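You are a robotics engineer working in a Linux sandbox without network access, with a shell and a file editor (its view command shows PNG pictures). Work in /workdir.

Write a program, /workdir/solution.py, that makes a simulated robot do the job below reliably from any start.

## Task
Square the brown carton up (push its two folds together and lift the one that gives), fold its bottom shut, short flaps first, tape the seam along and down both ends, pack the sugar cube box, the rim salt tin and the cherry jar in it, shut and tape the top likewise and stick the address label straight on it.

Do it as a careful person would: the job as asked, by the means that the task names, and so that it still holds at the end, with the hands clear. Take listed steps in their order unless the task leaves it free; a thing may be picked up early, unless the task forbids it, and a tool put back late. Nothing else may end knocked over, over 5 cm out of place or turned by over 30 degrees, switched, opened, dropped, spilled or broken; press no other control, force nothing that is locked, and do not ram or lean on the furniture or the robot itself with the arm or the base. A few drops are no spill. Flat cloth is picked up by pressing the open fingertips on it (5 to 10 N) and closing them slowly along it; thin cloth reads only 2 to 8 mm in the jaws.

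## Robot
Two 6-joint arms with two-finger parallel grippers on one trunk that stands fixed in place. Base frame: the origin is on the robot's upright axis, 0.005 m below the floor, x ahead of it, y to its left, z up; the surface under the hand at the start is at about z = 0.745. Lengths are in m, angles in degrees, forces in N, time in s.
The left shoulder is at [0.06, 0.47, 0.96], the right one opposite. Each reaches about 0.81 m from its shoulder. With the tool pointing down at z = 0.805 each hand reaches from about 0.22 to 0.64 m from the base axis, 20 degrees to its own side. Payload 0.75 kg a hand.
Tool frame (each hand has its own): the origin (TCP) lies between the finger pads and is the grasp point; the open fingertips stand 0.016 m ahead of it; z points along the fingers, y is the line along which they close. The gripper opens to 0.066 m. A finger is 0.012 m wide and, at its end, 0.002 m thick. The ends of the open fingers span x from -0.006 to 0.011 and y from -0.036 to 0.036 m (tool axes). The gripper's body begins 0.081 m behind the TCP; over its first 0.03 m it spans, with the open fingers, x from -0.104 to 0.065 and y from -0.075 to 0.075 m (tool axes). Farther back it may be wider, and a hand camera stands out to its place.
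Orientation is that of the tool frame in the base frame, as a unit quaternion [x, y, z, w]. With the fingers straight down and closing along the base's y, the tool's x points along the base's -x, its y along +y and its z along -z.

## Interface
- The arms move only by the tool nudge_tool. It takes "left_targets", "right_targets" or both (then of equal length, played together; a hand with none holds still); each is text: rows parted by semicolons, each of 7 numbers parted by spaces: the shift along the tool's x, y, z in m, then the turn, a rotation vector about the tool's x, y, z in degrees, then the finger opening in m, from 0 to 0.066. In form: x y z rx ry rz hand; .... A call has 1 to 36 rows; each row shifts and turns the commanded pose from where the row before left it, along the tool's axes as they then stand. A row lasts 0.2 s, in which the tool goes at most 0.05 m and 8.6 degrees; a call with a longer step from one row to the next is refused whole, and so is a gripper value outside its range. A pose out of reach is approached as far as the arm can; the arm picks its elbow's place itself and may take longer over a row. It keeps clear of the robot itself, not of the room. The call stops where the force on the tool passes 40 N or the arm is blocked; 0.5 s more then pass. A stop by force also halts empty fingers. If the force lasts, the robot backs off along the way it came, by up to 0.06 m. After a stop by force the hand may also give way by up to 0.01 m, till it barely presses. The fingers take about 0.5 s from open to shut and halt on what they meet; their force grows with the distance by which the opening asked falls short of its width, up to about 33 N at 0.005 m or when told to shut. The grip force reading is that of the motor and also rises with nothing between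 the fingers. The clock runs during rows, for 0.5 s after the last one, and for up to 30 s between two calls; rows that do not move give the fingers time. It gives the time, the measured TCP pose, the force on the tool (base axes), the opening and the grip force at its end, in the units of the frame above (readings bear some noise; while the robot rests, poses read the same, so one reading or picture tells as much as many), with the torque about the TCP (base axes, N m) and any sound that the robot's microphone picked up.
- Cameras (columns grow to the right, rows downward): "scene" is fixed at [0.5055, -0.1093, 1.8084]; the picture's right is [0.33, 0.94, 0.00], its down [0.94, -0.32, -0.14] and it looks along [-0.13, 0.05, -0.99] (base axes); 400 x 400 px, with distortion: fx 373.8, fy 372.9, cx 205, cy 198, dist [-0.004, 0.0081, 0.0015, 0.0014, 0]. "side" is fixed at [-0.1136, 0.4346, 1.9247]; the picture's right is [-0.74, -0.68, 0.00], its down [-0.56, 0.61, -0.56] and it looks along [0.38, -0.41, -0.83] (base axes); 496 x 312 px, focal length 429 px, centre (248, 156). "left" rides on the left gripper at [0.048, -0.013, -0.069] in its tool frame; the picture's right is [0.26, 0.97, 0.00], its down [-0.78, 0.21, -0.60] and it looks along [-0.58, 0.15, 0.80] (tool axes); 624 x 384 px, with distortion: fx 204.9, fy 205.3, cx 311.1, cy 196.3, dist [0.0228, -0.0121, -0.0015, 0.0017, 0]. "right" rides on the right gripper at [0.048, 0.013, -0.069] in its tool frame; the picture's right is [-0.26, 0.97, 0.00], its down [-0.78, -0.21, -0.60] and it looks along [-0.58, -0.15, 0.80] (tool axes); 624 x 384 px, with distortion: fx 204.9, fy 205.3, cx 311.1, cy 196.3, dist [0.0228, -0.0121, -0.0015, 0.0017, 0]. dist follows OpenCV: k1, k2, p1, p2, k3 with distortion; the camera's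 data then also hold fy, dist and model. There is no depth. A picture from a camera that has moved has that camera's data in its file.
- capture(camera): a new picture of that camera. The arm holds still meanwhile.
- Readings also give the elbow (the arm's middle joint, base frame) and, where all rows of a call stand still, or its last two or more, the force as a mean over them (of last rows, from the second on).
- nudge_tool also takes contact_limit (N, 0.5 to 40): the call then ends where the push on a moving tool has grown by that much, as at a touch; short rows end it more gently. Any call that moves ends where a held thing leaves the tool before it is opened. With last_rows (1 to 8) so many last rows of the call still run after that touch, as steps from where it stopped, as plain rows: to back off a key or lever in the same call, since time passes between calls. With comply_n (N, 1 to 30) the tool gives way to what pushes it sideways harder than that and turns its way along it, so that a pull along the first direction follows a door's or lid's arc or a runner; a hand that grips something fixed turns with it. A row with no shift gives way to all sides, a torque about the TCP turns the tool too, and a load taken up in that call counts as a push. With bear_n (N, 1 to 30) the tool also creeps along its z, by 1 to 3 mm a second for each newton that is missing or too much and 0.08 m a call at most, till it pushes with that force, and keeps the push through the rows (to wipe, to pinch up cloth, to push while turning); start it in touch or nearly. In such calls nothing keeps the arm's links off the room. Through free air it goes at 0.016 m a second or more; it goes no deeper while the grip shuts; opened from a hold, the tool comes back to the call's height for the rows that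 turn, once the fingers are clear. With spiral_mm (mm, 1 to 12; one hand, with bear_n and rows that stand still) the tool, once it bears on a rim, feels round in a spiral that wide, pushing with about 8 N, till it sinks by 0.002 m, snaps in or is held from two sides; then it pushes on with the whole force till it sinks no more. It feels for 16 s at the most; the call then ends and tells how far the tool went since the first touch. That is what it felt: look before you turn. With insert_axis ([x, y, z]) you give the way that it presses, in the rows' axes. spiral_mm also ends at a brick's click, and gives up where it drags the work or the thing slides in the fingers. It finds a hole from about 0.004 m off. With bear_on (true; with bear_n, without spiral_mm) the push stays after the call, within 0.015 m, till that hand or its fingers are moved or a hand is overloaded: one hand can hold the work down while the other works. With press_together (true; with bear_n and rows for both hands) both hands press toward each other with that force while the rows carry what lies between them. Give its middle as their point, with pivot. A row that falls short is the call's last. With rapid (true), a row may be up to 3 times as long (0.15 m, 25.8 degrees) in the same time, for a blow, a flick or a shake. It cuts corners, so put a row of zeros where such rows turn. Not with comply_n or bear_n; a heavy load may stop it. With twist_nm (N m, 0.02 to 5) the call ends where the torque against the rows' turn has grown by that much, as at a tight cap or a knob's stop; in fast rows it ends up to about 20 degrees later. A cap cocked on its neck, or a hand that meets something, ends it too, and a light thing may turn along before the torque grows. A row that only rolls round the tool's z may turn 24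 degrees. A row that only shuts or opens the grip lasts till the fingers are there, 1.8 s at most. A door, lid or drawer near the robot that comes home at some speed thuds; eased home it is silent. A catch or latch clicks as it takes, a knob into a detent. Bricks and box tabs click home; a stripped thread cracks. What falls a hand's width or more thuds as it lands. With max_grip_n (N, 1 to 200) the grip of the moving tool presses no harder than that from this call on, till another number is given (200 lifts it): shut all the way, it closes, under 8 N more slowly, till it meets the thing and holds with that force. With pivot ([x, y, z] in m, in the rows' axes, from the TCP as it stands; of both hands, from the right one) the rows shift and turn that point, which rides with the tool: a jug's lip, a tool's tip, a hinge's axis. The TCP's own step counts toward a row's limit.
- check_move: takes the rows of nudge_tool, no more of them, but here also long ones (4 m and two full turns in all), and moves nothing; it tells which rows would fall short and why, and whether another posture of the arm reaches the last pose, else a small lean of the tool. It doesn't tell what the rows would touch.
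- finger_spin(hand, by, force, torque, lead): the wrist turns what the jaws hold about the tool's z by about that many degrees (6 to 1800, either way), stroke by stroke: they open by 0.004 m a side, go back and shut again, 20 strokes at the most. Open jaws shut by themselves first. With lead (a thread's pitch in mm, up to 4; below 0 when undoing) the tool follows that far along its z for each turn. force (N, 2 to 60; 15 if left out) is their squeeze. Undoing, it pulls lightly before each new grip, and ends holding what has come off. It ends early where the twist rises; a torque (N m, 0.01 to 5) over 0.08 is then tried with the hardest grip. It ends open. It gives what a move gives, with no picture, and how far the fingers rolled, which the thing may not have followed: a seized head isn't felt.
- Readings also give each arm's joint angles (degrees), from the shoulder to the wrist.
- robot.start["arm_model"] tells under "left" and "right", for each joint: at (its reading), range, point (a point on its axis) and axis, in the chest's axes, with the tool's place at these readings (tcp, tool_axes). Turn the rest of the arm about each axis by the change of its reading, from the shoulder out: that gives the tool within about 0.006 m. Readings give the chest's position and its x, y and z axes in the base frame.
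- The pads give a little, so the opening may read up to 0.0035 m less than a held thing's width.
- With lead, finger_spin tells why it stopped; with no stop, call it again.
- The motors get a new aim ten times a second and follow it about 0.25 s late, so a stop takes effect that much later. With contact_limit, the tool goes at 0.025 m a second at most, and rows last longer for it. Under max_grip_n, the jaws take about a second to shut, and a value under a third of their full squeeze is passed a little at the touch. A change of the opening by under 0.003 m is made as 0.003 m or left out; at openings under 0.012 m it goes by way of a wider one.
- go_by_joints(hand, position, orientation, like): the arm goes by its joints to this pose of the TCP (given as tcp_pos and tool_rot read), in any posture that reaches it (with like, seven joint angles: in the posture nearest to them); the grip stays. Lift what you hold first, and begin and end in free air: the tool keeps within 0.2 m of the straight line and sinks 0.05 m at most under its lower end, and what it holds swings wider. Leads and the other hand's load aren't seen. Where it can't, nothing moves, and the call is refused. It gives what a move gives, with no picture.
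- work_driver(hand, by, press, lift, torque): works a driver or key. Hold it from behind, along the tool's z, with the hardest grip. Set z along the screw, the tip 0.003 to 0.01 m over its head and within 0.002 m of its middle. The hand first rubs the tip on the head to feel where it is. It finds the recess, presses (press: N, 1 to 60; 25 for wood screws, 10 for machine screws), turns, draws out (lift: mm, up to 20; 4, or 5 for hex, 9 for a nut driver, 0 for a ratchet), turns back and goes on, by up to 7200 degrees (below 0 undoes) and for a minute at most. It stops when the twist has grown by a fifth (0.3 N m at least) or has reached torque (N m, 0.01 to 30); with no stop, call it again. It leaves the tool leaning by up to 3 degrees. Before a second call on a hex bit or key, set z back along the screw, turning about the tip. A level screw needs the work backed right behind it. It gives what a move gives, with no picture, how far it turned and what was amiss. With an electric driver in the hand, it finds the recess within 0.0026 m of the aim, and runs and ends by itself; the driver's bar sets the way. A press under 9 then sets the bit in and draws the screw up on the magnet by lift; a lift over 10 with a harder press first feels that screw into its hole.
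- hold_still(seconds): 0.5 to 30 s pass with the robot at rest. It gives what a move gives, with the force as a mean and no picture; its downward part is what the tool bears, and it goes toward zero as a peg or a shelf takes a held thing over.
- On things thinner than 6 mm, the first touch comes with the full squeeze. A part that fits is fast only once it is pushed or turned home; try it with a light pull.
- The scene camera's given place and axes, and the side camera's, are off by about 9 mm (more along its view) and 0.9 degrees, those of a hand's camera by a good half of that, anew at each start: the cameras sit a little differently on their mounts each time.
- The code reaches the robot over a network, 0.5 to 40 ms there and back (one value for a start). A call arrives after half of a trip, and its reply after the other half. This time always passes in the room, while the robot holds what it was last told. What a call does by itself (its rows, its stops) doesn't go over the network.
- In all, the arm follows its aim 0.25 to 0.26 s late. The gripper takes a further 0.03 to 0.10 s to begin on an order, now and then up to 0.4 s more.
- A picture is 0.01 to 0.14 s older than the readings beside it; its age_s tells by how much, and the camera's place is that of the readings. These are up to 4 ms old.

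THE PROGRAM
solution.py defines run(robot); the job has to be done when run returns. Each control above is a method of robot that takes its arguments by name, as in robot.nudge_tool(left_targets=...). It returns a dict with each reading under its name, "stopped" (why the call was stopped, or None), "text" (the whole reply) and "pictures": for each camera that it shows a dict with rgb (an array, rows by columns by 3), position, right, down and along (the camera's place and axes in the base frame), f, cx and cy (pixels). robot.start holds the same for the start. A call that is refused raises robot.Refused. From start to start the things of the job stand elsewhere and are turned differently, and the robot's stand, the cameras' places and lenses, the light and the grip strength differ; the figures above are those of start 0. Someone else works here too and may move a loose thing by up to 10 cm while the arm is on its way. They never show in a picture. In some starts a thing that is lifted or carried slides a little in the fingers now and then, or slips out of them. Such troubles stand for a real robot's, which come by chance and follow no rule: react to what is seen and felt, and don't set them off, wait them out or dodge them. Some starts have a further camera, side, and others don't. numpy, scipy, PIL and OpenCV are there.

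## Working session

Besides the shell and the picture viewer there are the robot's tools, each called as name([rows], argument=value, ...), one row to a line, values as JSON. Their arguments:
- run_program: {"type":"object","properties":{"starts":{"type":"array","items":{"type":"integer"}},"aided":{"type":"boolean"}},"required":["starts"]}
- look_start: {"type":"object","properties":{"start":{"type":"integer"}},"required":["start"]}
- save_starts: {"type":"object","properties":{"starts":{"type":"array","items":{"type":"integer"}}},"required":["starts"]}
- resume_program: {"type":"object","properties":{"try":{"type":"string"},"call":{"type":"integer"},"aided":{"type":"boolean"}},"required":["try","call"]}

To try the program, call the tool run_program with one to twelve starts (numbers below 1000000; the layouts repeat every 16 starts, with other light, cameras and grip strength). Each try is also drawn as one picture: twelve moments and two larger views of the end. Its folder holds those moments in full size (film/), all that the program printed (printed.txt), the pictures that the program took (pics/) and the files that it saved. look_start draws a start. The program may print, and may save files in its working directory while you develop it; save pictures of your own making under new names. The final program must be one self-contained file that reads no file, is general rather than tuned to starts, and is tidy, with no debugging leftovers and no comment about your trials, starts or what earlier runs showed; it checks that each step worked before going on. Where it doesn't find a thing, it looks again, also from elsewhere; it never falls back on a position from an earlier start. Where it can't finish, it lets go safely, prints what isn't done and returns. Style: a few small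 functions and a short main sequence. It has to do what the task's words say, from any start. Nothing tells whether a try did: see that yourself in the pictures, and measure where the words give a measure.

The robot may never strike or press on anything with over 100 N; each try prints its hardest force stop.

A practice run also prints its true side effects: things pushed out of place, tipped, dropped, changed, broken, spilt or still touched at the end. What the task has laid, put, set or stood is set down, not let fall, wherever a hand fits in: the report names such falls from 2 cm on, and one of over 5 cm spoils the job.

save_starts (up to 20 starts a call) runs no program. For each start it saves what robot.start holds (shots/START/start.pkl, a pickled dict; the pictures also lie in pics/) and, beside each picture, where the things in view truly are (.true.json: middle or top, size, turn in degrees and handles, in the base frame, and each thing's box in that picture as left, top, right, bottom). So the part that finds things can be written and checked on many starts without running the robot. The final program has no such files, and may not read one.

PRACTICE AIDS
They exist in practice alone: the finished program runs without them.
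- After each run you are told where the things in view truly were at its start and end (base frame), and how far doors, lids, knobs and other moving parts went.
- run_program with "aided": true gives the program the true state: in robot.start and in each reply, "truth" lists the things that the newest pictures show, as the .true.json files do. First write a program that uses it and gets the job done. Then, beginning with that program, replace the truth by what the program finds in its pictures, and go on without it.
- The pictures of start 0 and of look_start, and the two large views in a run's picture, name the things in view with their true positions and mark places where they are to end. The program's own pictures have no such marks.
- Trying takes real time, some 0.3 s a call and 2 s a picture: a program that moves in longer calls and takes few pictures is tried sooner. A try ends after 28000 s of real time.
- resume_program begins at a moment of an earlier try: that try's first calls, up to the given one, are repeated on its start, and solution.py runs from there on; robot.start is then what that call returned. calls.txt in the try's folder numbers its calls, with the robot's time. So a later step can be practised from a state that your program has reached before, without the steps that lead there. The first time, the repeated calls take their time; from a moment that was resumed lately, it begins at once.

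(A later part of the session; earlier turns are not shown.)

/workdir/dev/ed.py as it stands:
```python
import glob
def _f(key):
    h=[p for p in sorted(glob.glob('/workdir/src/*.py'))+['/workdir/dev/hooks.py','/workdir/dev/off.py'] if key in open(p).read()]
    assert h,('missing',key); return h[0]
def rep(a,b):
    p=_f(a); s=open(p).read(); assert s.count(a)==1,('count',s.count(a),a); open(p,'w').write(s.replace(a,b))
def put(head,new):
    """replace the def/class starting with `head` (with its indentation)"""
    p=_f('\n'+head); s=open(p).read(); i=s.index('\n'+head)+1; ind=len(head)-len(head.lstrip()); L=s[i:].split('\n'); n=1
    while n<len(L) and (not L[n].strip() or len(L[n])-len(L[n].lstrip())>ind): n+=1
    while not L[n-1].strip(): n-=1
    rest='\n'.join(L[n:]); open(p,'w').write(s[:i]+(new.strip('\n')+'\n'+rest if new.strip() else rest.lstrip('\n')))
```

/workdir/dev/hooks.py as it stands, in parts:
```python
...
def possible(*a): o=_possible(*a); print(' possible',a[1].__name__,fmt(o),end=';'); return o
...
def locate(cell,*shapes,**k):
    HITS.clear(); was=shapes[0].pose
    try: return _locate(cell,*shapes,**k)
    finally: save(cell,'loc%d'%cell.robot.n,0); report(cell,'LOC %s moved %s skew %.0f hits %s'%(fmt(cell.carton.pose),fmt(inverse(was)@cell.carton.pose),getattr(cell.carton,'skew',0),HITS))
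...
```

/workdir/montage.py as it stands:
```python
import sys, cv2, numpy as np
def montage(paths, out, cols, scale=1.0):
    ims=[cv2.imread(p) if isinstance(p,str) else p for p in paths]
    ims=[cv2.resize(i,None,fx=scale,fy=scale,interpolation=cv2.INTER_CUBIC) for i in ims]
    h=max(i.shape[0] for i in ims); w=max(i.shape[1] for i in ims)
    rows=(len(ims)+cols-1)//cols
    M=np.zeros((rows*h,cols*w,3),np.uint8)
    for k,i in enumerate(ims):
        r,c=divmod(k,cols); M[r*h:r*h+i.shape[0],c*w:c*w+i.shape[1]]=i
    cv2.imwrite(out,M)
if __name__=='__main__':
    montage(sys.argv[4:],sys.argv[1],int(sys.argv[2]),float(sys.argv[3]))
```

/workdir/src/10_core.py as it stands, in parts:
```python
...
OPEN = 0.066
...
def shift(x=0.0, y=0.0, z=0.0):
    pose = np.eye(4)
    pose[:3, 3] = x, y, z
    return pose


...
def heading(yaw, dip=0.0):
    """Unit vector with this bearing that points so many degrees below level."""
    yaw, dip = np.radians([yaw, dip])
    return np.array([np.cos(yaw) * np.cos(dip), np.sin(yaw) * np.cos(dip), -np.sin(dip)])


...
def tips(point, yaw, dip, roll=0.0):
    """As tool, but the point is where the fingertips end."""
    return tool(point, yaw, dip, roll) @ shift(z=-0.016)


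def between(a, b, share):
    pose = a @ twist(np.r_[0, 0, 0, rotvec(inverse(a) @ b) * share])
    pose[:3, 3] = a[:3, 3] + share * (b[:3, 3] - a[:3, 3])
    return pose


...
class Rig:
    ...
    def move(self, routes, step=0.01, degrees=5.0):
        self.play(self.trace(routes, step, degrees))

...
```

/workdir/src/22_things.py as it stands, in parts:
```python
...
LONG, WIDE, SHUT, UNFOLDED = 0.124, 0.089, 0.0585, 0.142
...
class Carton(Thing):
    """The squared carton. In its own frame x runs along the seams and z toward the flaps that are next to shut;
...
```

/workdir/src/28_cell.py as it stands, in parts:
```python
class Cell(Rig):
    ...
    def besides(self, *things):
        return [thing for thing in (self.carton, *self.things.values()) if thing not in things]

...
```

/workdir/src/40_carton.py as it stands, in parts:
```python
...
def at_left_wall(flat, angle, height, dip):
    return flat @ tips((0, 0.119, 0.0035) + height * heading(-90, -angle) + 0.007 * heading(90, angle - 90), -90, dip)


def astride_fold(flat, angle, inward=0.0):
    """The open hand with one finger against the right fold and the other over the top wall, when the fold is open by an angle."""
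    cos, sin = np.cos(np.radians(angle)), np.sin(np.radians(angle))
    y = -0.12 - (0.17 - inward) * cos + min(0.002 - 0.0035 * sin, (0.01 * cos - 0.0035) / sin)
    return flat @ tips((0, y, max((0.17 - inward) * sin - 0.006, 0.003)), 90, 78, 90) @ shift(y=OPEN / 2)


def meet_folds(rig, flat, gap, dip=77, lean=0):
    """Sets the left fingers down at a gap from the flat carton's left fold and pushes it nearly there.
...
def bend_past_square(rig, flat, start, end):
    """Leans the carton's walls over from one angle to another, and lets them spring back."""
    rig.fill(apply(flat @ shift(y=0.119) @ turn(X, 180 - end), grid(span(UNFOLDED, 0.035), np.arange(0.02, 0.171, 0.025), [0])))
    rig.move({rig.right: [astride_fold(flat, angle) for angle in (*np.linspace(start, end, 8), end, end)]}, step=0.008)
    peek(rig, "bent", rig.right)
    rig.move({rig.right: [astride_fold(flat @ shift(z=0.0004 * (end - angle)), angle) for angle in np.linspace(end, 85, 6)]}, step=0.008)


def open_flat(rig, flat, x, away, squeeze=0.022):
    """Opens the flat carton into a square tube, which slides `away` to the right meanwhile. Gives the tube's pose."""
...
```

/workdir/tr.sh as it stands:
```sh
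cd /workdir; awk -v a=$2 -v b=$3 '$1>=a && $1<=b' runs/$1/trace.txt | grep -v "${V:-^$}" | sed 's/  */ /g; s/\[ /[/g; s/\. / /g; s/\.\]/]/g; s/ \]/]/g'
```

```bash
cd /workdir && cat src/22_things.py src/60_pack.py src/70_label.py; cat dev/hooks.py; cat g.sh d.sh b.sh last.sh
```

```text
# ---------------------------------------------------------------- the things of the job

LONG, WIDE, SHUT, UNFOLDED = 0.124, 0.089, 0.0585, 0.142
FLAT = np.array([(side * x, y, z) for side in (-1, 1) for x, y, z in (
    (0.141, 0.118, 0), (0.141, 0.118, 0.004), (0.137, 0.118, 0.007), (0.141, -0.052, 0.012),
    (0.141, -0.288, 0.013), (0.137, -0.288, 0.007), (0.141, -0.119, 0))])


class Thing:
    """Something on the table: its looks, the boxes that hold it, and its level pose once that is known."""

    def __init__(self, name, marks, boxes, pitch, yaws=(0,)):
        self.name, self.marks, self.boxes, self.pitch, self.yaws = name, marks, np.array(boxes), pitch, np.array(yaws)
        self.pose = None

    @property
    def points(self):
        return np.vstack([grid(*np.linspace(*box, 4).T) for box in self.boxes])

    def at(self, pose):
        """The same thing, imagined elsewhere."""
        other = copy.copy(self)
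        other.pose = pose
        return other

    def spot(self, views, near, reach):
        """Looks for the thing within some reach of a point of the table. False if the views do not show it there."""
        steps = span(reach, self.pitch)
        pose, score = search(views, self.marks, near[2], near[0] + steps, near[1] + steps, self.yaws)
        if score > 0.3:
            self.pose = pose
        return score > 0.3


class Carton(Thing):
    """The squared carton. In its own frame x runs along the seams and z toward the flaps that are next to shut;
    its ends lie `below` and `above` its middle, and it is rolled about x."""

    def __init__(self, pose, roll, below, above):
        self.roll, self.ends, self.skew = roll, (below, above), 0.0
        own = grid((-LONG, LONG), (-WIDE, WIDE), (-below, above))
        self.stance = shift(z=-apply(turn(X, roll), own)[:, 2].min()) @ turn(X, roll)
        self.corners, self.shear = apply(self.stance, own), np.outer(own[:, 1], X)
        super().__init__("carton", None, [[self.corners.min(0), self.corners.max(0)]], None)
        self.pose = pose

    @property
    def frame(self):
        return self.pose @ self.stance


def known_things():
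    drawings = [(u, v, 0) for v, row in ((0.225, (-0.14, -0.043, 0.055, 0.153)), (0.135, (-0.143, -0.045, 0.055)), (0.062, (-0.085, 0.103)))
                for u in row]
    board = shift(-0.0965) @ turn(Y, -62) @ turn(Z, -90)
    text, handle = line(-0.027, 0.027, 0.0085, 0.034), line(-0.145, -0.04, -0.019, 0.045)
    things = {
        "flat": Thing("flat carton", [(*border(-0.142, 0.142, -0.29, 0.12, 0, gap), WARM, 0.25) for gap in (0.045, 0.02)],
                      [[(-0.142, -0.29, 0), (0.142, 0.12, 0.013)]], 0.02, range(-48, 49, 8)),
        "sugar": Thing("sugar cube box",
                       [(text, text + 0.011 * Y, RED, 0.12), (text, text - 0.011 * Y, RED, 0.12),
                        (line(-0.04, 0.04, -0.005, 0.034), line(-0.04, 0.04, -0.0105, 0.034), BRIGHT, 0.15),
                        (*border(-0.045, 0.045, -0.025, 0.025, 0.034, 0.003), None, 0.15)],
                       [[(-0.045, -0.025, 0), (0.045, 0.025, 0.034)]], 0.007, range(0, 360, 15)),
        "tin": Thing("rim salt tin",
                     [(ring(0.027, 0.017), ring(0.045, 0), GREEN, 0.25), (ring(0.027, 0.017), ring(0.008, 0.034), GREEN, 0.25),
                      (ring(0.024, 0.034), ring(0.03, 0.034), None, 0.25)],
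                     [[(-0.027, -0.027, 0), (0.027, 0.027, 0.034)]], 0.008),
        "jar": Thing("cherry jar",
                     [(ring(0.008, 0.06), ring(0.042, 0.06), YELLOW, 0.5), (ring(0.016, 0.06), ring(0.034, 0.055), YELLOW, 0.5),
                      (ring(0.0205, 0.06), ring(0.0275, 0.056), YELLOW, 0.5)],
                     [[(-0.025, -0.025, 0), (0.025, 0.025, 0.06)]], 0.008),
        "feeder": Thing("label feeder",
                        [(grid([-0.005, 0.02, 0.04], [-0.027, 0.027], [0.075]), grid([-0.005, 0.02, 0.04], [-0.049, 0.049], [0.075]), BRIGHT, 0.8),
                         (grid([0.04], [-0.027, 0, 0.027], [0.075]), grid([0.071], [-0.045, 0, 0.045], [0.075]), BRIGHT, 0.8),
                         (*border(-0.057, 0.057, -0.038, 0.038, 0.075, 0.003), BRIGHT, 0.7)],
                        [[(-0.033, -0.06, 0), (0.085, 0.06, 0.075)], [(-0.057, -0.038, 0.07), (0, 0.038, 0.075)]], 0.01, range(-90, 91, 10)),
        "gun": Thing("tape gun",
                     [(ring(0.018, 0.054, 0.036, 0.008), ring(0.075, 0.054, 0.036, 0.008), RED, 0.35),
                      (np.r_[handle, handle], np.r_[handle - 0.035 * Y, handle + 0.035 * Y], RED, 0.35),
                      (ring(0.033, 0.054, 0.036, 0.008), ring(0.042, 0.054, 0.036, 0.008), RED - YELLOW, 0.5),
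                      (np.r_[handle - 0.007 * Y, handle + 0.007 * Y], np.r_[handle - 0.015 * Y, handle + 0.015 * Y], None, 0.4)],
                     [[(-0.154, -0.03, 0), (-0.02, -0.008, 0.045)], [(-0.022, -0.047, 0), (0.088, 0.063, 0.058)],
                      [(0.07, -0.063, 0), (0.154, 0.01, 0.058)]], 0.015, range(-90, 91, 8)),
        "leaflet": Thing("leaflet", [(apply(board, drawings), apply(board @ shift(*off), drawings), WARM, 0.3)
                                     for off in ((-0.045, 0.04), (0.045, -0.045), (0.05, 0.03), (-0.05, -0.035))],
                         [[(-0.0965 + 0.0235 * i, -0.21, 0), (0.0965, 0.21, 0.0442 * (i + 1))] for i in range(6)], 0.02, range(-40, 41, 8))}
    things["flat"].corners, things["flat"].shear = FLAT, 0 * FLAT
    return things


# ---------------------------------------------------------------- the goods

SLOTS = {"sugar": (0.001, 76, (0, 180)), "tin": (-0.081, 115, (0,)), "jar": (0.082, 115, (180,))}


def reach_good(rig, side, good, grasp, then=()):
    arm = rig.arms[side]
    arm.grip = OPEN
    rig.enter({arm: [good.pose @ grasp @ shift(z=-0.1), good.pose @ grasp, *then]})
    rig.confirm(arm, good)
    rig.move({arm: [good.pose @ grasp @ shift(z=-0.06), good.pose @ grasp]})


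def move_good(rig, side, good, grasp, end, height):
    """Picks a good up, carries it at some height and sets it down."""
    arm, width = rig.arms[side], 2 * good.boxes[0, 1, 1]
    rig.stand([end[:3, 3]])

    def route():
        inward = 0.2 * (height - 0.085) * unit((arm.shoulder - good.pose[:3, 3]) * (1, 1, 0))
        return [pose @ grasp for pose in (shift(z=0.085) @ good.pose, shift(*inward + height * Z) @ good.pose, shift(z=height) @ end, end)]

    reach_good(rig, side, good, grasp, route())
    rig.jaws(arm, 0, 14)
    arm.grip = width
    arm.load = 0.1, np.c_[apply(inverse(grasp), line(*(good.boxes[0, :, 0] - good.boxes[0, :, 1]), 0, 0.025, 3)[[1, 0, 2]]), [0.02] * 3]
    for pose in route():
        rig.holds(arm, width - 0.008, width + 0.006, good.name)
        arm.grip = 0 if isinstance(rig, Cell) else width
        rig.move({arm: [pose]}, step=0.012, degrees=4)
    arm.load = NO_LOAD
    rig.jaws(arm, width + 0.01)
    rig.move({arm: [shift(z=height) @ arm.aim]}, step=0.015)


def grasps(good, dips):
    yaws = (0, 180) if len(good.yaws) > 1 else range(0, 360, 30)
    return [(yaw, tips((0, 0, good.boxes[0, 1, 2] / 2 - 0.008), yaw, dip)) for dip in dips for yaw in yaws]


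def set_aside(cell, name, zone):
    """Moves a good, with either hand, to a place off a zone from where the right hand can pack it."""
    good, dip = cell.things[name], SLOTS[name][1]
    things = [*cell.besides(good), zone]

    def ways(end):
        turns = (0, 180) if len(good.yaws) > 1 else (0, -40, 40)
        return [(side, good, grasp, end @ turn(Z, yaw), 0.085)
                for _, grasp in grasps(good, (90, 75, 62)) for side in (0, 1) for yaw in turns]

    def hand_over(rig, end):
        rig.fill(apply(end, good.points))
        rig.stand([end[:3, 3]])
        pickups = [(1, good.at(end), grasp) for _, grasp in grasps(good, [dip])]
        rig.leave(rehearse(cell, reach_good, pickups, cell.besides(good), rig.least)[1])
        rig.leave(rehearse(cell, move_good, ways(end), cell.besides(good), rig.least)[1])

    middle = place(0.3, 0.03, good.pose[2, 3], 90 * (len(good.yaws) > 1))
    end, = choose(cell, hand_over, zip(around(middle, span(0.15, 0.03), span(0.09, 0.03), (0, -35, 35)[:len(good.yaws)])), things)
    perform(cell, move_good, ways(end), cell.besides(good))
    good.pose = end


def pack(cell, name):
    """Puts a good in its place on the carton's floor."""
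    good, (x, dip, facings) = cell.things[name], SLOTS[name]
    carton = cell.locate(cell.carton)
    walls = Thing("walls", None, [np.sort(np.array(box) * (side, side, 1), 0) for side in (-1, 1) for box in (
        [(0.122, -WIDE, 0), (LONG, WIDE, 0.196)], [(-LONG, 0.087, 0), (LONG, WIDE, 0.2)])], None).at(carton.pose)

    def ways():
        return [(1, good, grasp, carton.pose @ place(x, 0, 0.009, facing - yaw), 0.23)
                for yaw, grasp in grasps(good, [dip]) for facing in facings]

    try:
        choose(cell, move_good, ways(), [*cell.besides(good, carton), walls])
    except Failed:
        set_aside(cell, name, carton)
    perform(cell, move_good, ways(), [*cell.besides(good, carton), walls])
    del cell.things[name]


# ---------------------------------------------------------------- the label

LABEL = shift(-0.01, 0.044, SHUT)


def stick_label(rig, feeder, frame, roll):
    """Peels the label off its feeder with the left hand, and dabs it down on the carton with the right."""
    left, right = rig.arms
    pinch, spot = tips([-0.04, 0, 0.073], 0, 20, roll), frame @ LABEL
    lay = [spot @ tips([x, 0, z], 0, 20, roll) for x, z in ((-0.02, 0.1), (-0.02, 0.055), (-0.034, 0.03), (-0.039, 0.012))]

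    def dab(x):
        press = spot @ tips([x, 0, 0], 180, 80)
        rig.move({right: [shift(z=0.015) @ right.aim, shift(z=0.015) @ press, press]}, step=0.008)
        rig.bear(right, 8)
        rig.bear(right, 0)

    left.grip, right.grip = OPEN, 0.04
    rig.enter({left: [feeder.pose @ tips([-0.06, 0, 0.19], 0, 55, roll), feeder.pose @ pinch, *lay]})
    rig.confirm(left, feeder)
    left.grip = 0.024
    rig.move({left: [feeder.pose @ shift(z=0.03) @ pinch @ shift(z=-0.05), feeder.pose @ pinch @ shift(z=-0.04), feeder.pose @ pinch]}, step=0.008)
    rig.jaws(left, 0)
    rig.move({left: [feeder.pose @ shift(x, 0, z) @ pinch for x, z in ((0, 0.015), (-0.02, 0.03), (-0.03, 0.08), (-0.03, 0.14))]}, step=0.006)
    rig.enter({right: [spot @ tips([x, 0, z], 180, 80) for x, z in ((0.09, 0.06), (0.047, 0), (-0.05, 0))]})
    rig.move({left: lay[:1]}, step=0.02)
    rig.move({left: lay[1:]}, step=0.006)
    for x in (0.047, 0.033, 0.019):
        dab(x)
    rig.jaws(left, 0.012)
    rig.move({left: [spot @ tips([x, 0, z], 0, 20, roll) for x, z in ((-0.08, 0.014), (-0.16, 0.05))]}, step=0.007)
    for x in (0.005, -0.009, -0.023, -0.037, -0.051):
        dab(x)
    rig.rise(left, right)


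def label(cell):
    feeder, carton = cell.things["feeder"], cell.carton
    perform(cell, stick_label, [(feeder, carton.frame, roll) for roll in (90, -90)], cell.besides(feeder, carton))

# ================= DEV HOOKS
import pickle, os, sys, traceback, time, builtins
np.set_printoptions(precision=3, suppress=True, linewidth=220)
REAL='/runs/' in os.getcwd()
def print(*a,**k):
    if REAL:
        with open('log.txt','a') as f: builtins.print(*a,**k,file=f)
    else: builtins.print(*a,**k)
class Spy:
    def __init__(s, robot): s.r=robot; s.start=robot.start; s.Refused=robot.Refused; s.n=0; s.H=[]; s.T={}; s.seen(robot.start); s.t=0
    def seen(s,o):
        for t in o.get('truth') or []: s.T[t['name']]=dict(t,n=s.n)
    def __getattr__(s,name):
        f=getattr(s.r,name)
        def call(**kw):
            try: o=f(**kw)
            except s.Refused as e: s.refused=getattr(s.__dict__,'refused',0)+1; raise
            s.n+=1; s.seen(o); s.H+=['%d:'%s.n+l[7:11] for l in o['text'].split('\n') if l.startswith('heard')]; s.t=o.get('time_s',s.t)
            ex=[l for l in o['text'].split('\n') if not l.startswith(('left_','right_','chest','time_s','taken','left joints','right joints','stops so','stopped in','heard: rip','heard: snap'))]
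            if ex or o['stopped']: print('  #%d'%s.n,name,o['stopped'],' | '.join(ex)[:260])
            return o
        return call
def fmt(o):
    if isinstance(o,Thing): return o.name.split()[-1]+fmt(o.pose)
    if isinstance(o,np.ndarray) and o.shape==(4,4): return '(%.3f %.3f %.0f)'%(o[0,3],o[1,3],yaw_of(o))
    if isinstance(o,(tuple,list)): return '['+' '.join(map(fmt,o))+']'
    return '%.3g'%o if isinstance(o,(float,np.floating)) else getattr(o,'__name__',str(o))
def show(rig,*arms,tag=''):
    for a in arms: print('#%d %s %s at'%(rig.robot.n,tag,a.side[0]),a.pose[:3,3],'err',((a.pose-a.aim)[:3,3]*1e3).round(1),'w %.4f'%a.width)
_possible=possible
def possible(*a): o=_possible(*a); print(' possible',a[1].__name__,fmt(o),end=';'); return o
_choose=choose
def choose(cell,motion,options,things):
    t=time.time(); o=_choose(cell,motion,options,things); r=Rehearsal(cell,things,-1); motion(r,*o)
    print(' plan %s %.0fs room %.0f'%(motion.__name__,time.time()-t,r.room*1e3),fmt(o)); return o
def true_frame(T,age=99999,now=0):
    g=lambda n:(lambda t:t if t and now-t['n']<age else None)(T.get('brown carton '+n if n else 'brown carton'))
    th=[g(n)['now'] for n in('left wall','right wall') if g(n)]+[180-g(n)['now'] for n in ['back wall'] if g(n)]; th=np.radians(th[0]) if th else np.pi/2
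    w=np.array([np.cos(th),np.sin(th),0]); n=np.array([np.sin(th),-np.cos(th),0])
    M={'front':(-.085*w-.002*Y,-Y,.0555),'back':(.085*w+.002*Y,Y,.0555),'left':(-.12*X-.002*n,-n,.0515),'right':(.12*X+.002*n,n,.0515)}; a=[];b=[]
    for k,(p,o,h) in M.items():
        t=g('' if k=='front' else k+' wall')
        if t: a.append(p); b.append(t['centre'])
        for e,s in(('bottom',1),('top',-1)):
            t=g('%s %s flap'%(k,e))
            if t: a.append(p+s*h*Z); b.append(t['pivot'])
    if len(a)<3: return None,0,''
    a,b=np.array(a),np.array(b); R_=Rotation.align_vectors(b-b.mean(0),a-a.mean(0))[0].as_matrix(); K=shift(*(b.mean(0)-R_@a.mean(0))); K[:3,:3]=R_
    fl=' | '.join(' '.join('%d'%g('%s %s flap'%(k,e))['now'] if g('%s %s flap'%(k,e)) else '?' for k in('left','right','front','back')) for e in('bottom','top'))
    return K,np.degrees(th),fl
def report(cell,tag,age=4):
    r=cell.robot; K,th,fl=true_frame(r.T,age,r.n); c=cell.carton; txt=''
    if K is not None:
        if isinstance(c,Carton):
            E=inverse(c.pose)@K; d=E[:3,3]-c.stance[:3,3]; txt='err %s yaw %.1f roll %.0f tilt %.1f'%((d*1e3).round(),yaw_of(E),np.degrees(np.arctan2(E[2,1],E[2,2])),np.degrees(E[2,0]))
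        else:
            t=r.T['brown carton']; txt='err %s yaw %.1f'%(((apply(inverse(c.pose),t['centre'])-[0,0,.002])*1e3).round(),t['yaw']+90-yaw_of(c.pose))
        txt+=' th %.0f fl %s'%(th,fl)
    print('#%d'%r.n,tag,txt,*r.H); r.H=[]
def peek(cell,tag='',*arms):
    if REAL and isinstance(cell,Cell):
        cell.robot.capture(camera='side' if 'side' in CAMS else 'scene'); report(cell,'  '+tag+' '+' '.join(a.side[0]+str((((inverse(cell.carton.pose)@a.pose)-(inverse(cell.carton.pose)@a.aim))[:3,3]*1e3).round()) for a in arms),1)
_play=Rig.play
def play(s,paths,**o):
    def tr():
        if REAL:
            with open('trace.txt','a') as f: builtins.print(s.robot.n,[x.name for x in traceback.extract_stack() if x.name not in('play','tr','move','<module>')][-1][:12],*['%s%s e%s f%s w%.1f'%(a.side[0],(a.pose[:3,3]*1e3).round().astype(int),((a.pose-a.aim)[:3,3]*1e3).round(1),a.force.round().astype(int),a.width*1e3) for a in paths],file=f)
            with open('joints.pkl','ab') as f: pickle.dump([(s.robot.n,a.side,a.goal,a.reading,a.drift,a.force,a.offset,a.load[0],a.push) for a in paths],f)
    try: _play(s,paths,**o)
    finally: tr()
Rig.play=play
_touch=Cell.touch_table
def touch_table(s,a): z=a.shoulder[2]; _touch(s,a); print('  touch %s %.1f'%(a.side[0],(z-a.shoulder[2])*1e3),end='')
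Cell.touch_table=touch_table
CAMS=[]; HITS=[]
_fit=fit_carton
def fit_carton(v,c): o=_fit(v,c); HITS.append(int(o[2])); return o
_locate=Cell.locate
def locate(cell,*shapes,**k):
    HITS.clear(); was=shapes[0].pose
    try: return _locate(cell,*shapes,**k)
    finally: save(cell,'loc%d'%cell.robot.n,0); report(cell,'LOC %s moved %s skew %.0f hits %s'%(fmt(cell.carton.pose),fmt(inverse(was)@cell.carton.pose),getattr(cell.carton,'skew',0),HITS))
Cell.locate=locate
_search=search
def search(*a): o=_search(*a); search.score=o[1]; return o
_spot=Thing.spot
TRUE={'flat carton':('brown carton',90),'label feeder':('address label',90),'tape gun':('red tape gun',0),'leaflet':('leaflet',90)}
def spot(s,views,near,reach):
    ok=_spot(s,views,near,reach); n,dy=TRUE.get(s.name,(s.name,0)); t=SPY[0].T.get(n) if SPY else None
    print('  spot',s.name.split()[-1],'%.2f'%search.score,fmt(s.pose) if ok else 'NO',*([((s.pose[:2,3]-t['centre'][:2])*1e3).round(),'%.0f'%wrap(yaw_of(s.pose)-t['yaw']-dy) if len(s.yaws)>1 else ''] if t and ok else []),end=';' if reach>.21 else '\n'); return ok
Thing.spot=spot; SPY=[]
_look=Camera.look
def look(s,robot):
    rgb=robot.capture(camera=s.name)['pictures'][s.name]['rgb']; v=View(s,rgb)
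    if REAL:
        with open('views.pkl','ab') as f: pickle.dump((robot.n,s.name,v.reading,v.pose,cv2.imencode('.png',rgb)[1]),f)
    return v
Camera.look=look
class _P(pickle.Pickler):
    def persistent_id(s,o): return o.__name__ if isinstance(o,type) and o in (Cell,Arm,Camera,Thing,Carton) else 'robot' if isinstance(o,Spy) else None
class _U(pickle.Unpickler):
    def persistent_load(s,n): return globals().get(n)
def save(cell,name,say=1):
    if REAL: _P(open(name+'.pkl','wb')).dump((cell.robot.n,list(CAMS),cell))
    if REAL and say: print('SAVED',name,'@',cell.robot.n,'t %.0f real %.0f'%(cell.robot.t,time.time()-T0))
def load(path,robot=None):
    n,cams,cell=_U(open('/workdir/runs/'+path+'.pkl','rb')).load(); CAMS[:]=cams; cell.robot=robot
    if robot: robot.n=n
    fresh={t.name:t for t in known_things().values()}
    for t in cell.besides():
        if t.name in fresh: t.marks,t.boxes=fresh[t.name].marks,fresh[t.name].boxes
    return cell
T0=time.time()
def steps(robot,path,*todo):
    cell=begin(robot,path)
    try:
        for f in todo: f(cell); save(cell,'%s%d'%(f.__name__.strip('<>'),cell.robot.n))
    except Failed as e: print('FAILED',e,[f.name for f in traceback.extract_tb(e.__traceback__)][1:]); peek(cell); save(cell,'fail')
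def begin(robot,path=None):
    spy=Spy(robot); SPY[:]=[spy]
    if path: return load(path,spy)
    CAMS[:]=list(robot.start['pictures']); return Cell(spy)
# g.sh path 'step,step' [extra code]
cd /workdir; printf '%b\ndef go(c):\n    for f in (%s,): f(c)\ndef run(robot): steps(robot,"%s",%s)\n' "$3" "$2" "$1" "$2" > dev/rg.py; if [ -n "$DRY" ]; then sh d.sh rg $1; else sh b.sh rg; fi
# d.sh rN path : dry-run go(cell)
cd /workdir; python3 -c "
exec(open('dev/off.py').read()); exec(open('dev/$1.py').read()); go(dryload('$2')); print('dry ok')" 2>&1 | tail -${3:-4} && sh b.sh $1
cd /workdir; cat src/*.py dev/hooks.py dev/$1.py > solution.py; python3 -m py_compile solution.py && echo built
cd /workdir; N=${N:-$(ls runs | sort | tail -1 | cut -d_ -f1)}; for D in runs/${N}_*; do echo "== $D"; cat $D/log.txt 2>/dev/null | grep -v "${V:-^$}" | sed 's/  */ /g; s/\b0\././g; s/\[ /[/g; s/\. / /g; s/\.\]/]/g; s/carton(/(/g' | cut -c1-${W:-330}; done
```

```bash
cd /workdir && cat e.sh; ls dev; cat dev/rg.py; cat dev/off.py; sh last.sh | tail -30
```

```text
cd /workdir; (echo "exec(open('/workdir/dev/ed.py').read())"; cat) | python3 -
an1.py
an2.py
an3.py
an4.py
an5.py
an6.py
cart.py
design.py
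dry.py
e1.py
e10.py
e11.py
e12.py
e13.py
e14.py
e15.py
e16.py
e17.py
e18.py
e19.py
e2.py
e20.py
e21.py
e22.py
e23.py
e24.py
e25.py
e26.py
e27.py
e28.py
e29.py
e3.py
e30.py
e31.py
e32.py
e33.py
e4.py
e5.py
e6.py
e7.py
e8.py
e9.py
ed.py
gunlib.py
hooks.py
jf.py
js.py
kin.py
lay.pkl
lib.py
lib0.py
off.py
r1.py
r2.py
rg.py
top.py
vis0.py
vw.py
world.pkl

def go(c):
    for f in (square_up,stand_on_end,): f(c)
def run(robot): steps(robot,"060_start9/free_gun49",square_up,stand_on_end)
import os; os.environ["OMP_NUM_THREADS"]="1"; os.environ["OPENBLAS_NUM_THREADS"]="1"
import sys,pickle,glob
for f in sorted(glob.glob('/workdir/src/*.py'))+['/workdir/dev/hooks.py']: exec(compile(open(f).read(),f,'exec'))
sys.path.insert(0,'/workdir')
from montage import montage
class _R:
    Refused=KeyError; n=0; T={}; H=[]
    def __init__(s,k=4): s.start=pickle.load(open('/workdir/shots/%d/start.pkl'%k,'rb'))
WORLD=pickle.load(open('/workdir/dev/world.pkl','rb'))
class Dry(Cell):
    def play(s,paths,**o):
        for a,p in paths.items(): s.jump(a,p[-1])
    def jump(s,a,q): a.goal=a.reading=q-a.offset; return True
    def wait(s): pass
    def confirm(s,*a): pass
    def holds(s,*a): pass
    feel=Rehearsal.feel; touch_table=Rehearsal.touch_table
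    def locate(s,*shapes,arms=None):
        s.watch(arms or s.arms,apply(shapes[0].pose,shapes[0].corners.mean(0)),0.32); s.carton=shapes[0]; return s.carton
def dry(k):
    c=Dry(_R(k%16)); flat=c.carton; flat.pose=WORLD[k]['flat'].copy()
    for n,t in c.things.items(): t.pose=WORLD[k][n].copy()
    c.table=cv2.convexHull(np.vstack([apply(t.pose,t.points*(.8 if t is flat else 1)) for t in c.besides()])[:,:2].astype(np.float32)); c.gun_home=c.things['gun'].pose
    return c
def views_of(run,cell,ns=None):
    f=open('/workdir/runs/%s/views.pkl'%run,'rb'); out=[]; cams={c.name:c for c in cell.cameras.values()}
    while True:
        try: n,name,reading,pose,png=pickle.load(f)
        except EOFError: return out
        if ns is None or n in ns:
            rgb=cv2.imdecode(png,1); v=View(cams[name],rgb); v.rgb,v.reading,v.n=rgb,reading,n; v.pose=pose; out.append(v)
def rectify(v,T,xr,yr,res=.001):
    xs=np.arange(*xr,res); ys=np.arange(*yr,res)[::-1]; G=np.stack(np.meshgrid(xs,ys),-1); uv=v.project(apply(T,np.dstack([G,0*G[...,0]]))).astype(np.float32)
    im=cv2.remap(v.rgb[...,::-1].copy(),uv[...,0],uv[...,1],cv2.INTER_CUBIC)
    for x in np.arange(np.ceil(xr[0]/.02),xr[1]/.02):
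        for y in np.arange(np.ceil(yr[0]/.02),yr[1]/.02): cv2.drawMarker(im,(int(round((x*.02-xr[0])/res)),int(round((ys[0]-y*.02)/res))),(255,0,0),cv2.MARKER_CROSS,11 if x==y==0 else 3)
    return im
def cropat(v,p,r,size=120,pts=None):
    u=v.project(np.array([p]))[0]; k=r*v.camera.focal[0]/np.linalg.norm(p-v.pose[:3,3])*(1+.5*np.sum(((u-v.camera.centre)/v.camera.focal)**2)); s=size/2/k
    M=np.array([[s,0,size/2-s*u[0]],[0,s,size/2-s*u[1]]]); im=cv2.warpAffine(v.rgb[...,::-1].copy(),M,(size,size),flags=cv2.INTER_CUBIC)
    if pts is not None:
        for q in v.project(pts): cv2.circle(im,tuple((M@np.r_[q,1]).round().clip(-999,999).astype(int)),1,(255,0,0),-1)
    return im
class Top:
    def __init__(s,k=240,txt=''):
        s.k=k; s.im=np.full((int(k*.95),int(k*1.3),3),255,np.uint8); s.poly(np.array([[0,-.65,0],[.18,-.65,0],[.18,.65,0],[0,.65,0]]),(150,150,150))
        for x in np.arange(0,1,.1):
            for y in np.arange(-.8,.5,.1): cv2.circle(s.im,tuple(s.px(np.array([[x,y]]))[0]),int(abs(y)<.01),(120,120,120),-1)
        for y in (-.47,.47): cv2.circle(s.im,tuple(s.px(np.array([[.06,y]]))[0]),4,(0,0,0),-1)
        cv2.putText(s.im,txt,(2,12),0,.45,(0,0,0)); cv2.rectangle(s.im,(0,0),s.im.shape[1::-1],(0,0,0))
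    def px(s,p): return np.c_[(.48-p[:,1])*s.k,(.95-p[:,0])*s.k].round().astype(np.int32)
    def poly(s,p,c): cv2.polylines(s.im,[cv2.convexHull(s.px(p))],True,c,1,cv2.LINE_AA)
    def things(s,th):
        for k,t in th.items():
            for b in t.boxes if t.pose is not None else []: s.poly(apply(t.pose,grid(*b.T)),dict(flat=(30,90,160),sugar=(200,0,200),tin=(0,150,0),jar=(0,170,220),gun=(0,0,220)).get(k,(60,60,60)))
        return s
def why(cell,motion,option,things):
    names=['base']+[t.name.split()[-1] for t in things for b in t.boxes]; worst={}
    class W(Rehearsal):
        def leave(s,room): s.k=getattr(s,'k','joint'); worst[s.k]=min(worst.get(s.k,1),room); s.k='joint'
        def stand(s,p): s.k='table'; super().stand(p)
        def fill(s,points,radii=0.):
            out=np.abs(points@s.frames[:,:3,:3].transpose(0,2,1)+s.frames[:,None,:3,3])-s.halves; d=np.linalg.norm(np.maximum(out,0),axis=2)+np.minimum(out.max(2),0)-radii
            for n,row in zip(names,d): j=row.argmin(); s.k=n+('/r%d'%(radii[j]*1e3) if np.ndim(radii) else '/box'); s.leave(row[j])
    try: motion(W(cell,things,-1),*option)
    except Failed as e: worst[str(e)]=-1
    return ' '.join('%s=%d'%(k,v*1e3) for k,v in sorted(worst.items(),key=lambda kv:kv[1]) if v<AMPLE-.001)
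def choose(cell,motion,options,things):
    t=time.time(); options,o2=itertools.tee(options)
    try: o=_choose(cell,motion,options,things)
    except Failed: o=next(o2); print('NO',motion.__name__,fmt(o),why(cell,motion,o,things)); raise
    print('%s %.0fs'%(motion.__name__,time.time()-t),fmt(o).replace('carton',''),why(cell,motion,o,things),end='; '); return o

def survey_of(run):
    k=int(run.split('start')[1]); c=Cell(_R(k))
    if run[:3]=='056':
        ds,T=pickle.load(open('/workdir/runs/%s/views.pkl'%run,'rb')); cams={a and a.side:k for a,k in c.cameras.items()}; vs=[]
        for d in ds: v=View(cams[d['arm']],d['rgb']); v.rgb=d['rgb']; v.reading=d.get('reading'); v.settle(); vs.append(v)
        return c,vs
    vs=views_of(run,c,range(38)); [v.settle() for v in vs]; return c,vs
def dryload(path):
    c=load(path,_R()); c.__class__=Dry; c.look=lambda *a:[]; return c
== runs/068_start9
#231 LOC (.354 -.173 18) moved (.011 .010 0) skew 0 hits [231] err [-2 -1 1] yaw -.2 th 2 fl 0 0 0 0 | 0 0 0 0
 touch l -.6 touch r -.2 R 0 0 2/25(15) 2/25(21) 2/27(27)
 R 30 0 2/24(15) 2/25(22) 2/26(29)
 R 55 0 2/25(16) 8/32(22)
 R 75 0 8/30(16)
 R 90 0 8/31(17)
 R 90 12 2/25(16) 2/27(23) 9/34(28)
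 R 60 12 2/25(15) 2/26(21) 2/27(28)
 R 105 12 2/26(17) 8/33(23)
 R 0 0 2/25(14) 2/26(21) 2/27(27)
SAVED go310 @ 310 t 454 real 405
```

```bash
cd /workdir && sh e.sh <<'E'
put("def astride_fold(", '''def astride_fold(flat, angle, inward=0.0, swivel=80):
    """The open hand with one finger against the right fold and the other over the top wall, when the fold is open by an angle.

    While the carton is nearly flat the hand swivels, so that the finger's hard side pushes rather than its pad."""
    cos, sin = np.cos(np.radians(angle)), np.sin(np.radians(angle))
    swivel = np.interp(angle, (25, 55), (swivel, 0))
    y = -0.12 - (0.17 - inward) * cos + min(0.002 - 0.0035 * sin, (0.01 * cos - 0.0035) / sin) - 0.0067 * np.sin(np.radians(swivel))
    return flat @ tips((0, y, max((0.17 - inward) * sin - 0.006, 0.003)), 90 - swivel, 78, 90) @ shift(y=OPEN / 2)
''')
rep("def meet_folds(rig, flat, gap, dip=77, lean=0):","def meet_folds(rig, flat, gap, swivel, dip=77, lean=0):")
rep("astride_fold(flat @ shift(0, y, z), 2) for","astride_fold(flat @ shift(0, y, z), 2, 0, swivel) for")
rep("meet_folds(rig, flat.pose @ shift(x), gap, dip, lean)","meet_folds(rig, flat.pose @ shift(x), gap, 0, dip, lean)")
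rep("[astride_fold(end, 4, -0.015)]","[astride_fold(end, 4, -0.015, 0)]")
rep("meet_folds(rig, flat @ shift(x), 0.009)","meet_folds(rig, flat @ shift(x), 0.009, 80)")
E
DRY=1 sh g.sh 060_start9/free_gun49 'square_up,stand_on_end'
```

```text
 possible open_flat None;open_flat 0s [(0.360 -0.205 5) 0 0.12] ; slide_flat 1s [(0.251 -0.171 -1) (0.360 -0.205 5) 0.009 0 77 0.035] joint=6;  possible open_flat [(0.360 -0.205 5) 0 0.12];roll_over 0s [(0.370 -0.316 -85) (0.380 -0.180 -82) -0.012 0.05 [0 0] 0.02] ; dry ok
built
```

resume_program(try="060_start9", call=49, aided=true)

```text
start 9: the program ran to its end; ended at 188 s after 76 calls; force stops 1, the hardest at 42 N; side effects: gift carton right is still touched; gift carton back is still touched; picture: runs/069_start9/film.png
truly, at the start (base frame, m): brown carton middle [0.25, -0.17, 0.741], turned -92.0 degrees; sugar cube box middle [0.351, 0.035, 0.756], turned -36.0 degrees; brown carton inside top [0.201, -0.169, 0.828], turned -92.0 degrees; rim salt tin middle [0.323, 0.247, 0.756], turned 69.0 degrees; cherry jar middle [0.349, 0.159, 0.769], turned 45.0 degrees; address label middle [0.489, 0.055, 0.814], turned -91.0 degrees; label feeder middle [0.515, 0.055, 0.777], turned -91.0 degrees; brown carton left top flap middle [0.346, -0.138, 0.748], turned to 0.0 degrees (shut 90.0, open 0.0); brown carton left wall middle [0.251, -0.135, 0.748], turned to 2.0 degrees (shut 90.0, open 0.0); brown carton front top flap middle [0.349, -0.173, 0.741], turned to 0.0 degrees (shut 90.0, open 0.0); brown carton left bottom flap middle [0.156, -0.133, 0.748], turned to 0.0 degrees (shut 90.0, open 0.0); brown carton back top flap middle [0.344, -0.343, 0.751], turned to 0.0 degrees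 (shut 90.0, open 0.0); brown carton back wall middle [0.245, -0.34, 0.751], turned to 178.0 degrees (shut 90.0, open 0.0); brown carton front bottom flap middle [0.151, -0.168, 0.741], turned to 0.0 degrees (shut 90.0, open 0.0); brown carton back bottom flap middle [0.147, -0.337, 0.751], turned to 0.0 degrees (shut 90.0, open 0.0)
truly, at the end (base frame, m): brown carton middle [0.366, -0.303, 0.741], turned -84.0 degrees; sugar cube box middle [0.351, 0.035, 0.756], turned -36.0 degrees; brown carton inside top [0.317, -0.308, 0.828], turned -84.0 degrees; rim salt tin middle [0.323, 0.247, 0.756], turned 69.0 degrees; cherry jar middle [0.349, 0.159, 0.769], turned 45.0 degrees; address label middle [0.489, 0.055, 0.814], turned -91.0 degrees; brown carton right wall middle [0.373, -0.363, 0.804], turned to 135.0 degrees (shut 90.0, open 0.0); brown carton back wall middle [0.353, -0.183, 0.865], turned to 45.0 degrees (shut 90.0, open 0.0); brown carton right top flap middle [0.467, -0.353, 0.804], turned to -0.0 degrees (shut 90.0, open 0.0); brown carton back top flap middle [0.451, -0.172, 0.865], turned to 0.1 degrees (shut 90.0, open 0.0); brown carton right bottom flap middle [0.278, -0.374, 0.804], turned to -0.0 degrees (shut 90.0, open 0.0); brown carton back bottom flap middle [0.255, -0.194, 0.865], turned to 0.1 degrees (shut 90.0, open 0.0); brown carton front top flap middle [0.464, -0.292, 0.741], turned to 0.1 degrees (shut 90.0, open 0.0); brown carton front bottom flap middle [0.268, -0.314, 0.741], turned to 0.0 degrees (shut 90.0, open 0.0); brown carton left wall middle [0.346, -0.122, 0.802], turned to 135.0 degrees (shut 90.0, open 0.0); brown carton left top flap middle [0.441, -0.112, 0.802], turned to -0.0 degrees (shut 90.0, open 0.0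)
truly, parts that move: brown carton left top flap turns from 90 (shut) to 0 (open) degrees: 0 at the start, 0 to 0 on the way, -0 at the end; brown carton left wall turns from 90 (shut) to 0 (open) degrees: 2 at the start, 2 to 135 on the way, 135 at the end; brown carton front top flap turns from 90 (shut) to 0 (open) degrees: 0 at the start, 0 to 0.1 on the way, 0.1 at the end; brown carton left bottom flap turns from 90 (shut) to 0 (open) degrees: 0 at the start, 0 to 0 on the way, -0 at the end; brown carton back top flap turns from 90 (shut) to 0 (open) degrees: 0 at the start, 0 to 0.1 on the way, 0.1 at the end; brown carton back wall turns from 90 (shut) to 0 (open) degrees: 178 at the start, 45 to 178 on the way, 45 at the end; brown carton front bottom flap turns from 90 (shut) to 0 (open) degrees: 0 at the start, 0 to 0.1 on the way, 0 at the end; brown carton back bottom flap turns from 90 (shut) to 0 (open) degrees: 0 at the start, 0 to 0.1 on the way, 0.1 at the end
```

```bash
cd /workdir && sh last.sh
```

```text
== runs/069_start9
#58 LOC (.251 -.171 -1) moved (-.000 .001 0) skew 0 hits [158] err [-1 1 1] yaw -.7 th 2 fl 0 ? 0 0 | 0 0 0 0
 possible open_flat None; plan open_flat 1s room 15 [(.360 -.205 5) 0 .12]
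 plan slide_flat 1s room 6 [(.251 -.171 -1) (.360 -.205 5) .009 0 77 .035]
 touch l 2.2 touch r .1#96 LOC (.359 -.203 5) moved (-.001 .002 0) skew 0 hits [221] err [-2 -1 1] yaw -.1 th 2 fl 0 ? 0 0 | 0 ? 0 0
 possible open_flat [(.359 -.203 5) 0 .12]; touch l -.1 touch r -.3#117 gave .0136 l[12 5 -] r[5 -8 3] err [-1 14 1] yaw -.1 th 31 fl 0 0 0 0 | 0 ? 0 0
#120 raised l[4 7 -17] r[5 8 15] err [-6 -80 19] yaw 1.9 th 111 fl 0 0 ? 0 | 0 0 0 0
 #123 nudge_tool stopped in row 15 (right hand): the force on the tool passed its limit at 42 N (the readings are from after the stop); the commanded pose is now the measured one 
FAILED a move was cut short ['square_up', 'open_flat', 'bend_past_square', 'move', 'play', 'play']
#125 err [-2 -101 1] yaw .9 th 135 fl ? 0 0 0 | 0 0 0 0
SAVED fail @ 125 t 188 real 134
```

```bash
cd /workdir && sh tr.sh 069_start9 112 125; ls runs/069_start9/pics | tail -8; cat montage.py | head -20
```

```text
112 feel r[413 -504 761] e[-1.7 -1.6 -2.1] f[-3 0 12] w65.9
113 feel r[413 -504 760] e[-1.7 -1.6 -0.8] f[0 -1 16] w65.9
114 meet_folds r[411 -490 761] e[-1.9 -1.3 -2.7] f[10 -2 -10] w65.9
115 lift_fold r[413 -480 763] e[2.1 -12.5 -0.7] f[12 -17 -10] w65.9
116 lift_fold r[411 -446 843] e[5.5 -7.5 3.2] f[7 -8 -7] w65.9
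118 open_flat r[383 -393 889] e[3.7 -4.1 1.4] f[1 -5 -8] w65.9
119 open_flat l[358 -145 778] e[3.7 7.8 -16.7] f[4 -1 -1] w30.3 r[376 -340 927] e[4.3 8.3 14.8] f[-2 2 30] w66.2
121 open_flat l[343 -32 947] e[-0.6 0.2 -1.4] f[10 -14 -4] w30.0
122 rise l[340 -25 1157] e[0.3 1.9 -1.3] f[0 2 -7] w30.0
124 bend_past_sq r[373 -290 874] e[0 0 0] f[-2 -1 -3] w65.9
120_scene.json
120_scene.png
144_side.json
144_side.png
148_side.json
148_side.png
154_side.json
154_side.png
import sys, cv2, numpy as np
def montage(paths, out, cols, scale=1.0):
    ims=[cv2.imread(p) if isinstance(p,str) else p for p in paths]
    ims=[cv2.resize(i,None,fx=scale,fy=scale,interpolation=cv2.INTER_CUBIC) for i in ims]
    h=max(i.shape[0] for i in ims); w=max(i.shape[1] for i in ims)
    rows=(len(ims)+cols-1)//cols
    M=np.zeros((rows*h,cols*w,3),np.uint8)
    for k,i in enumerate(ims):
        r,c=divmod(k,cols); M[r*h:r*h+i.shape[0],c*w:c*w+i.shape[1]]=i
    cv2.imwrite(out,M)
if __name__=='__main__':
    montage(sys.argv[4:],sys.argv[1],int(sys.argv[2]),float(sys.argv[3]))
```

```bash
cd /workdir && cat > dev/sv.py <<'E'
# sv.py RUN n [scale] [x0 y0 x1 y1]: last n side pictures (or list a,b,c)
import sys,glob,cv2; sys.path.insert(0,'/workdir')
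from montage import montage
d=glob.glob('/workdir/runs/%s*'%sys.argv[1])[0]; fs=sorted(glob.glob(d+'/pics/*_side.png'),key=lambda f:int(f.split('/')[-1].split('_')[0])) or sorted(glob.glob(d+'/pics/*_scene.png'))
a=sys.argv[2]; fs=[fs[int(i)] for i in a.split(',') if i] if ',' in a else fs[-int(a):]
s=float(sys.argv[3]) if len(sys.argv)>3 else 2; b=list(map(int,sys.argv[4:8])) or [170,50,370,230]
montage([cv2.imread(f)[b[1]:b[3],b[0]:b[2]] for f in fs],'/workdir/tmp/v.png',min(len(fs),3),s)
E
python3 dev/sv.py 069 3
```

```text
(no output)
```

View /workdir/tmp/v.png

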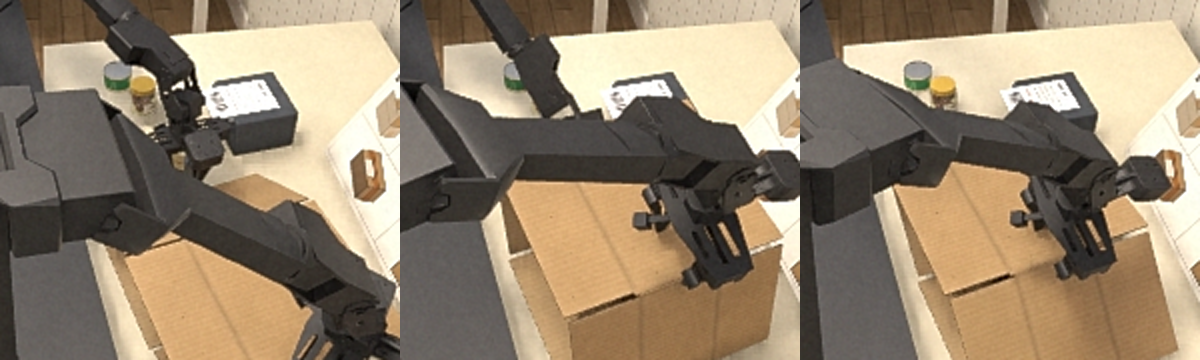

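```bash
cd /workdir && ls runs/069_start9; grep -l "th 1[3-7][0-9]" runs/*/log.txt runs/*/printed.txt 2>/dev/null | head; grep -h "th 1[2-7][0-9]" runs/*/log.txt runs/*/printed.txt | cut -c1-220 | head -20; grep -n "150" dev/e1[0-9].py dev/e[0-9].py | cut -c1-220 | head
```

```text
calls.txt
fail.pkl
film
film.png
joints.pkl
loc58.pkl
loc96.pkl
log.txt
pics
printed.txt
solution.py
trace.txt
views.pkl
runs/022_start4/log.txt
runs/023_start4/log.txt
runs/069_start9/log.txt
   K [ 0.366 -0.279  0.922] yaw -88.6 tilt 89.6 th 129.0 res 0.8 BB=0 FB=0 LB=0 RB=0 BT=0 LT=0 RT=0
   K [ 0.374 -0.302  0.941] yaw -93.6 tilt 88.6 th 135.0 res 0.6 BB=0 FB=0 LB=0 RB=0 BT=0 LT=0 RT=0
   K [ 0.369 -0.311  0.916] yaw 108.9 tilt 86.9 th 135.0 res 0.6 BB=0 FB=0 LB=0 BT=0 FT=0 LT=0
   K [ 0.364 -0.279  0.923] yaw -88.6 tilt 89.5 th 130.9 res 0.6 BB=0 FB=0 LB=0 RB=0 BT=0 LT=0 RT=0
   K [ 0.364 -0.222  0.874] yaw -88.1 tilt 89.9 th 135.0 res 0.6 BB=0 FB=0 LB=0 RB=0 BT=0 LT=0 RT=0
   K [ 0.369 -0.222  0.872] yaw -89.7 tilt 90.0 th 133.4 res 0.7 BB=0 FB=0 LB=0 RB=0 BT=0 LT=0 RT=0
   K [ 0.367 -0.222  0.872] yaw -90.3 tilt 90.0 th 125.4 res 0.6 BB=0 FB=0 LB=0 RB=0 BT=0 LT=0 RT=0
#125     err [  -2. -101.    1.] yaw 0.9 th 135 fl ? 0 0 0 | 0 0 0 0
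```

```bash
cd /workdir && sh e.sh <<'E'
rep('''    rig.move({right: [astride_fold(flat, angle, inward) for angle, inward in ((42, 0.005), (52, 0.002))]}, step=0.006)
    stages = [(between(flat, end, share), 52 + 60 * share, share) for share in np.linspace(0.1, 1, 10)]
    rig.move({left: [at_left_wall(pose, angle, 0.004 + 0.05 * share ** 2, 75 - 55 * share) for pose, angle, share in stages],
              right: [astride_fold(pose, angle) for pose, angle, _ in stages]}, step=0.007, degrees=3)
''','''    stages = [(between(flat, end, max(angle - 52, 0) / 60), angle) for angle in range(34, 113, 6)]
    rig.move({left: [at_left_wall(pose, angle) for pose, angle in stages],
              right: [astride_fold(pose, angle, np.interp(angle, (32, 58), (0.008, 0))) for pose, angle in stages]}, step=0.007, degrees=3)
''')
put("def at_left_wall(", '''def at_left_wall(flat, angle):
    """The fingertips against the left wall when it has risen by an angle, with the hand clear of it."""
    height, dip = np.interp(angle, (30, 64), (0.008, 0.054)), np.interp(angle, (52, 112), (75, 20))
    return flat @ tips((0, 0.119, 0.0035) + height * heading(-90, -angle) + 0.007 * heading(90, angle - 90), -90, dip)
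''')
rep("bend_past_square(rig, end, 112, 150)","bend_past_square(rig, end, 112, 139)")
E
cat > tmp/x.txt <<'E'
def opn(cell):
    flat=cell.carton
    way = possible(cell, open_flat, itertools.product([flat.pose], (0, -0.025, 0.025), (0.06, 0.09, 0.12, 0.15)), cell.besides(flat), 0.006)
    cell.locate(Carton(open_flat(cell, *way), 90, UNFOLDED, UNFOLDED), flat)
E
DRY=1 sh g.sh 069_start9/loc96 'opn,stand_on_end' "$(cat tmp/x.txt)"
```

```text
 possible open_flat [(0.359 -0.203 5) 0 0.12];roll_over 0s [(0.369 -0.313 -85) (0.380 -0.180 -82) -0.012 0.05 [0 0] 0.02] ; dry ok
built
```

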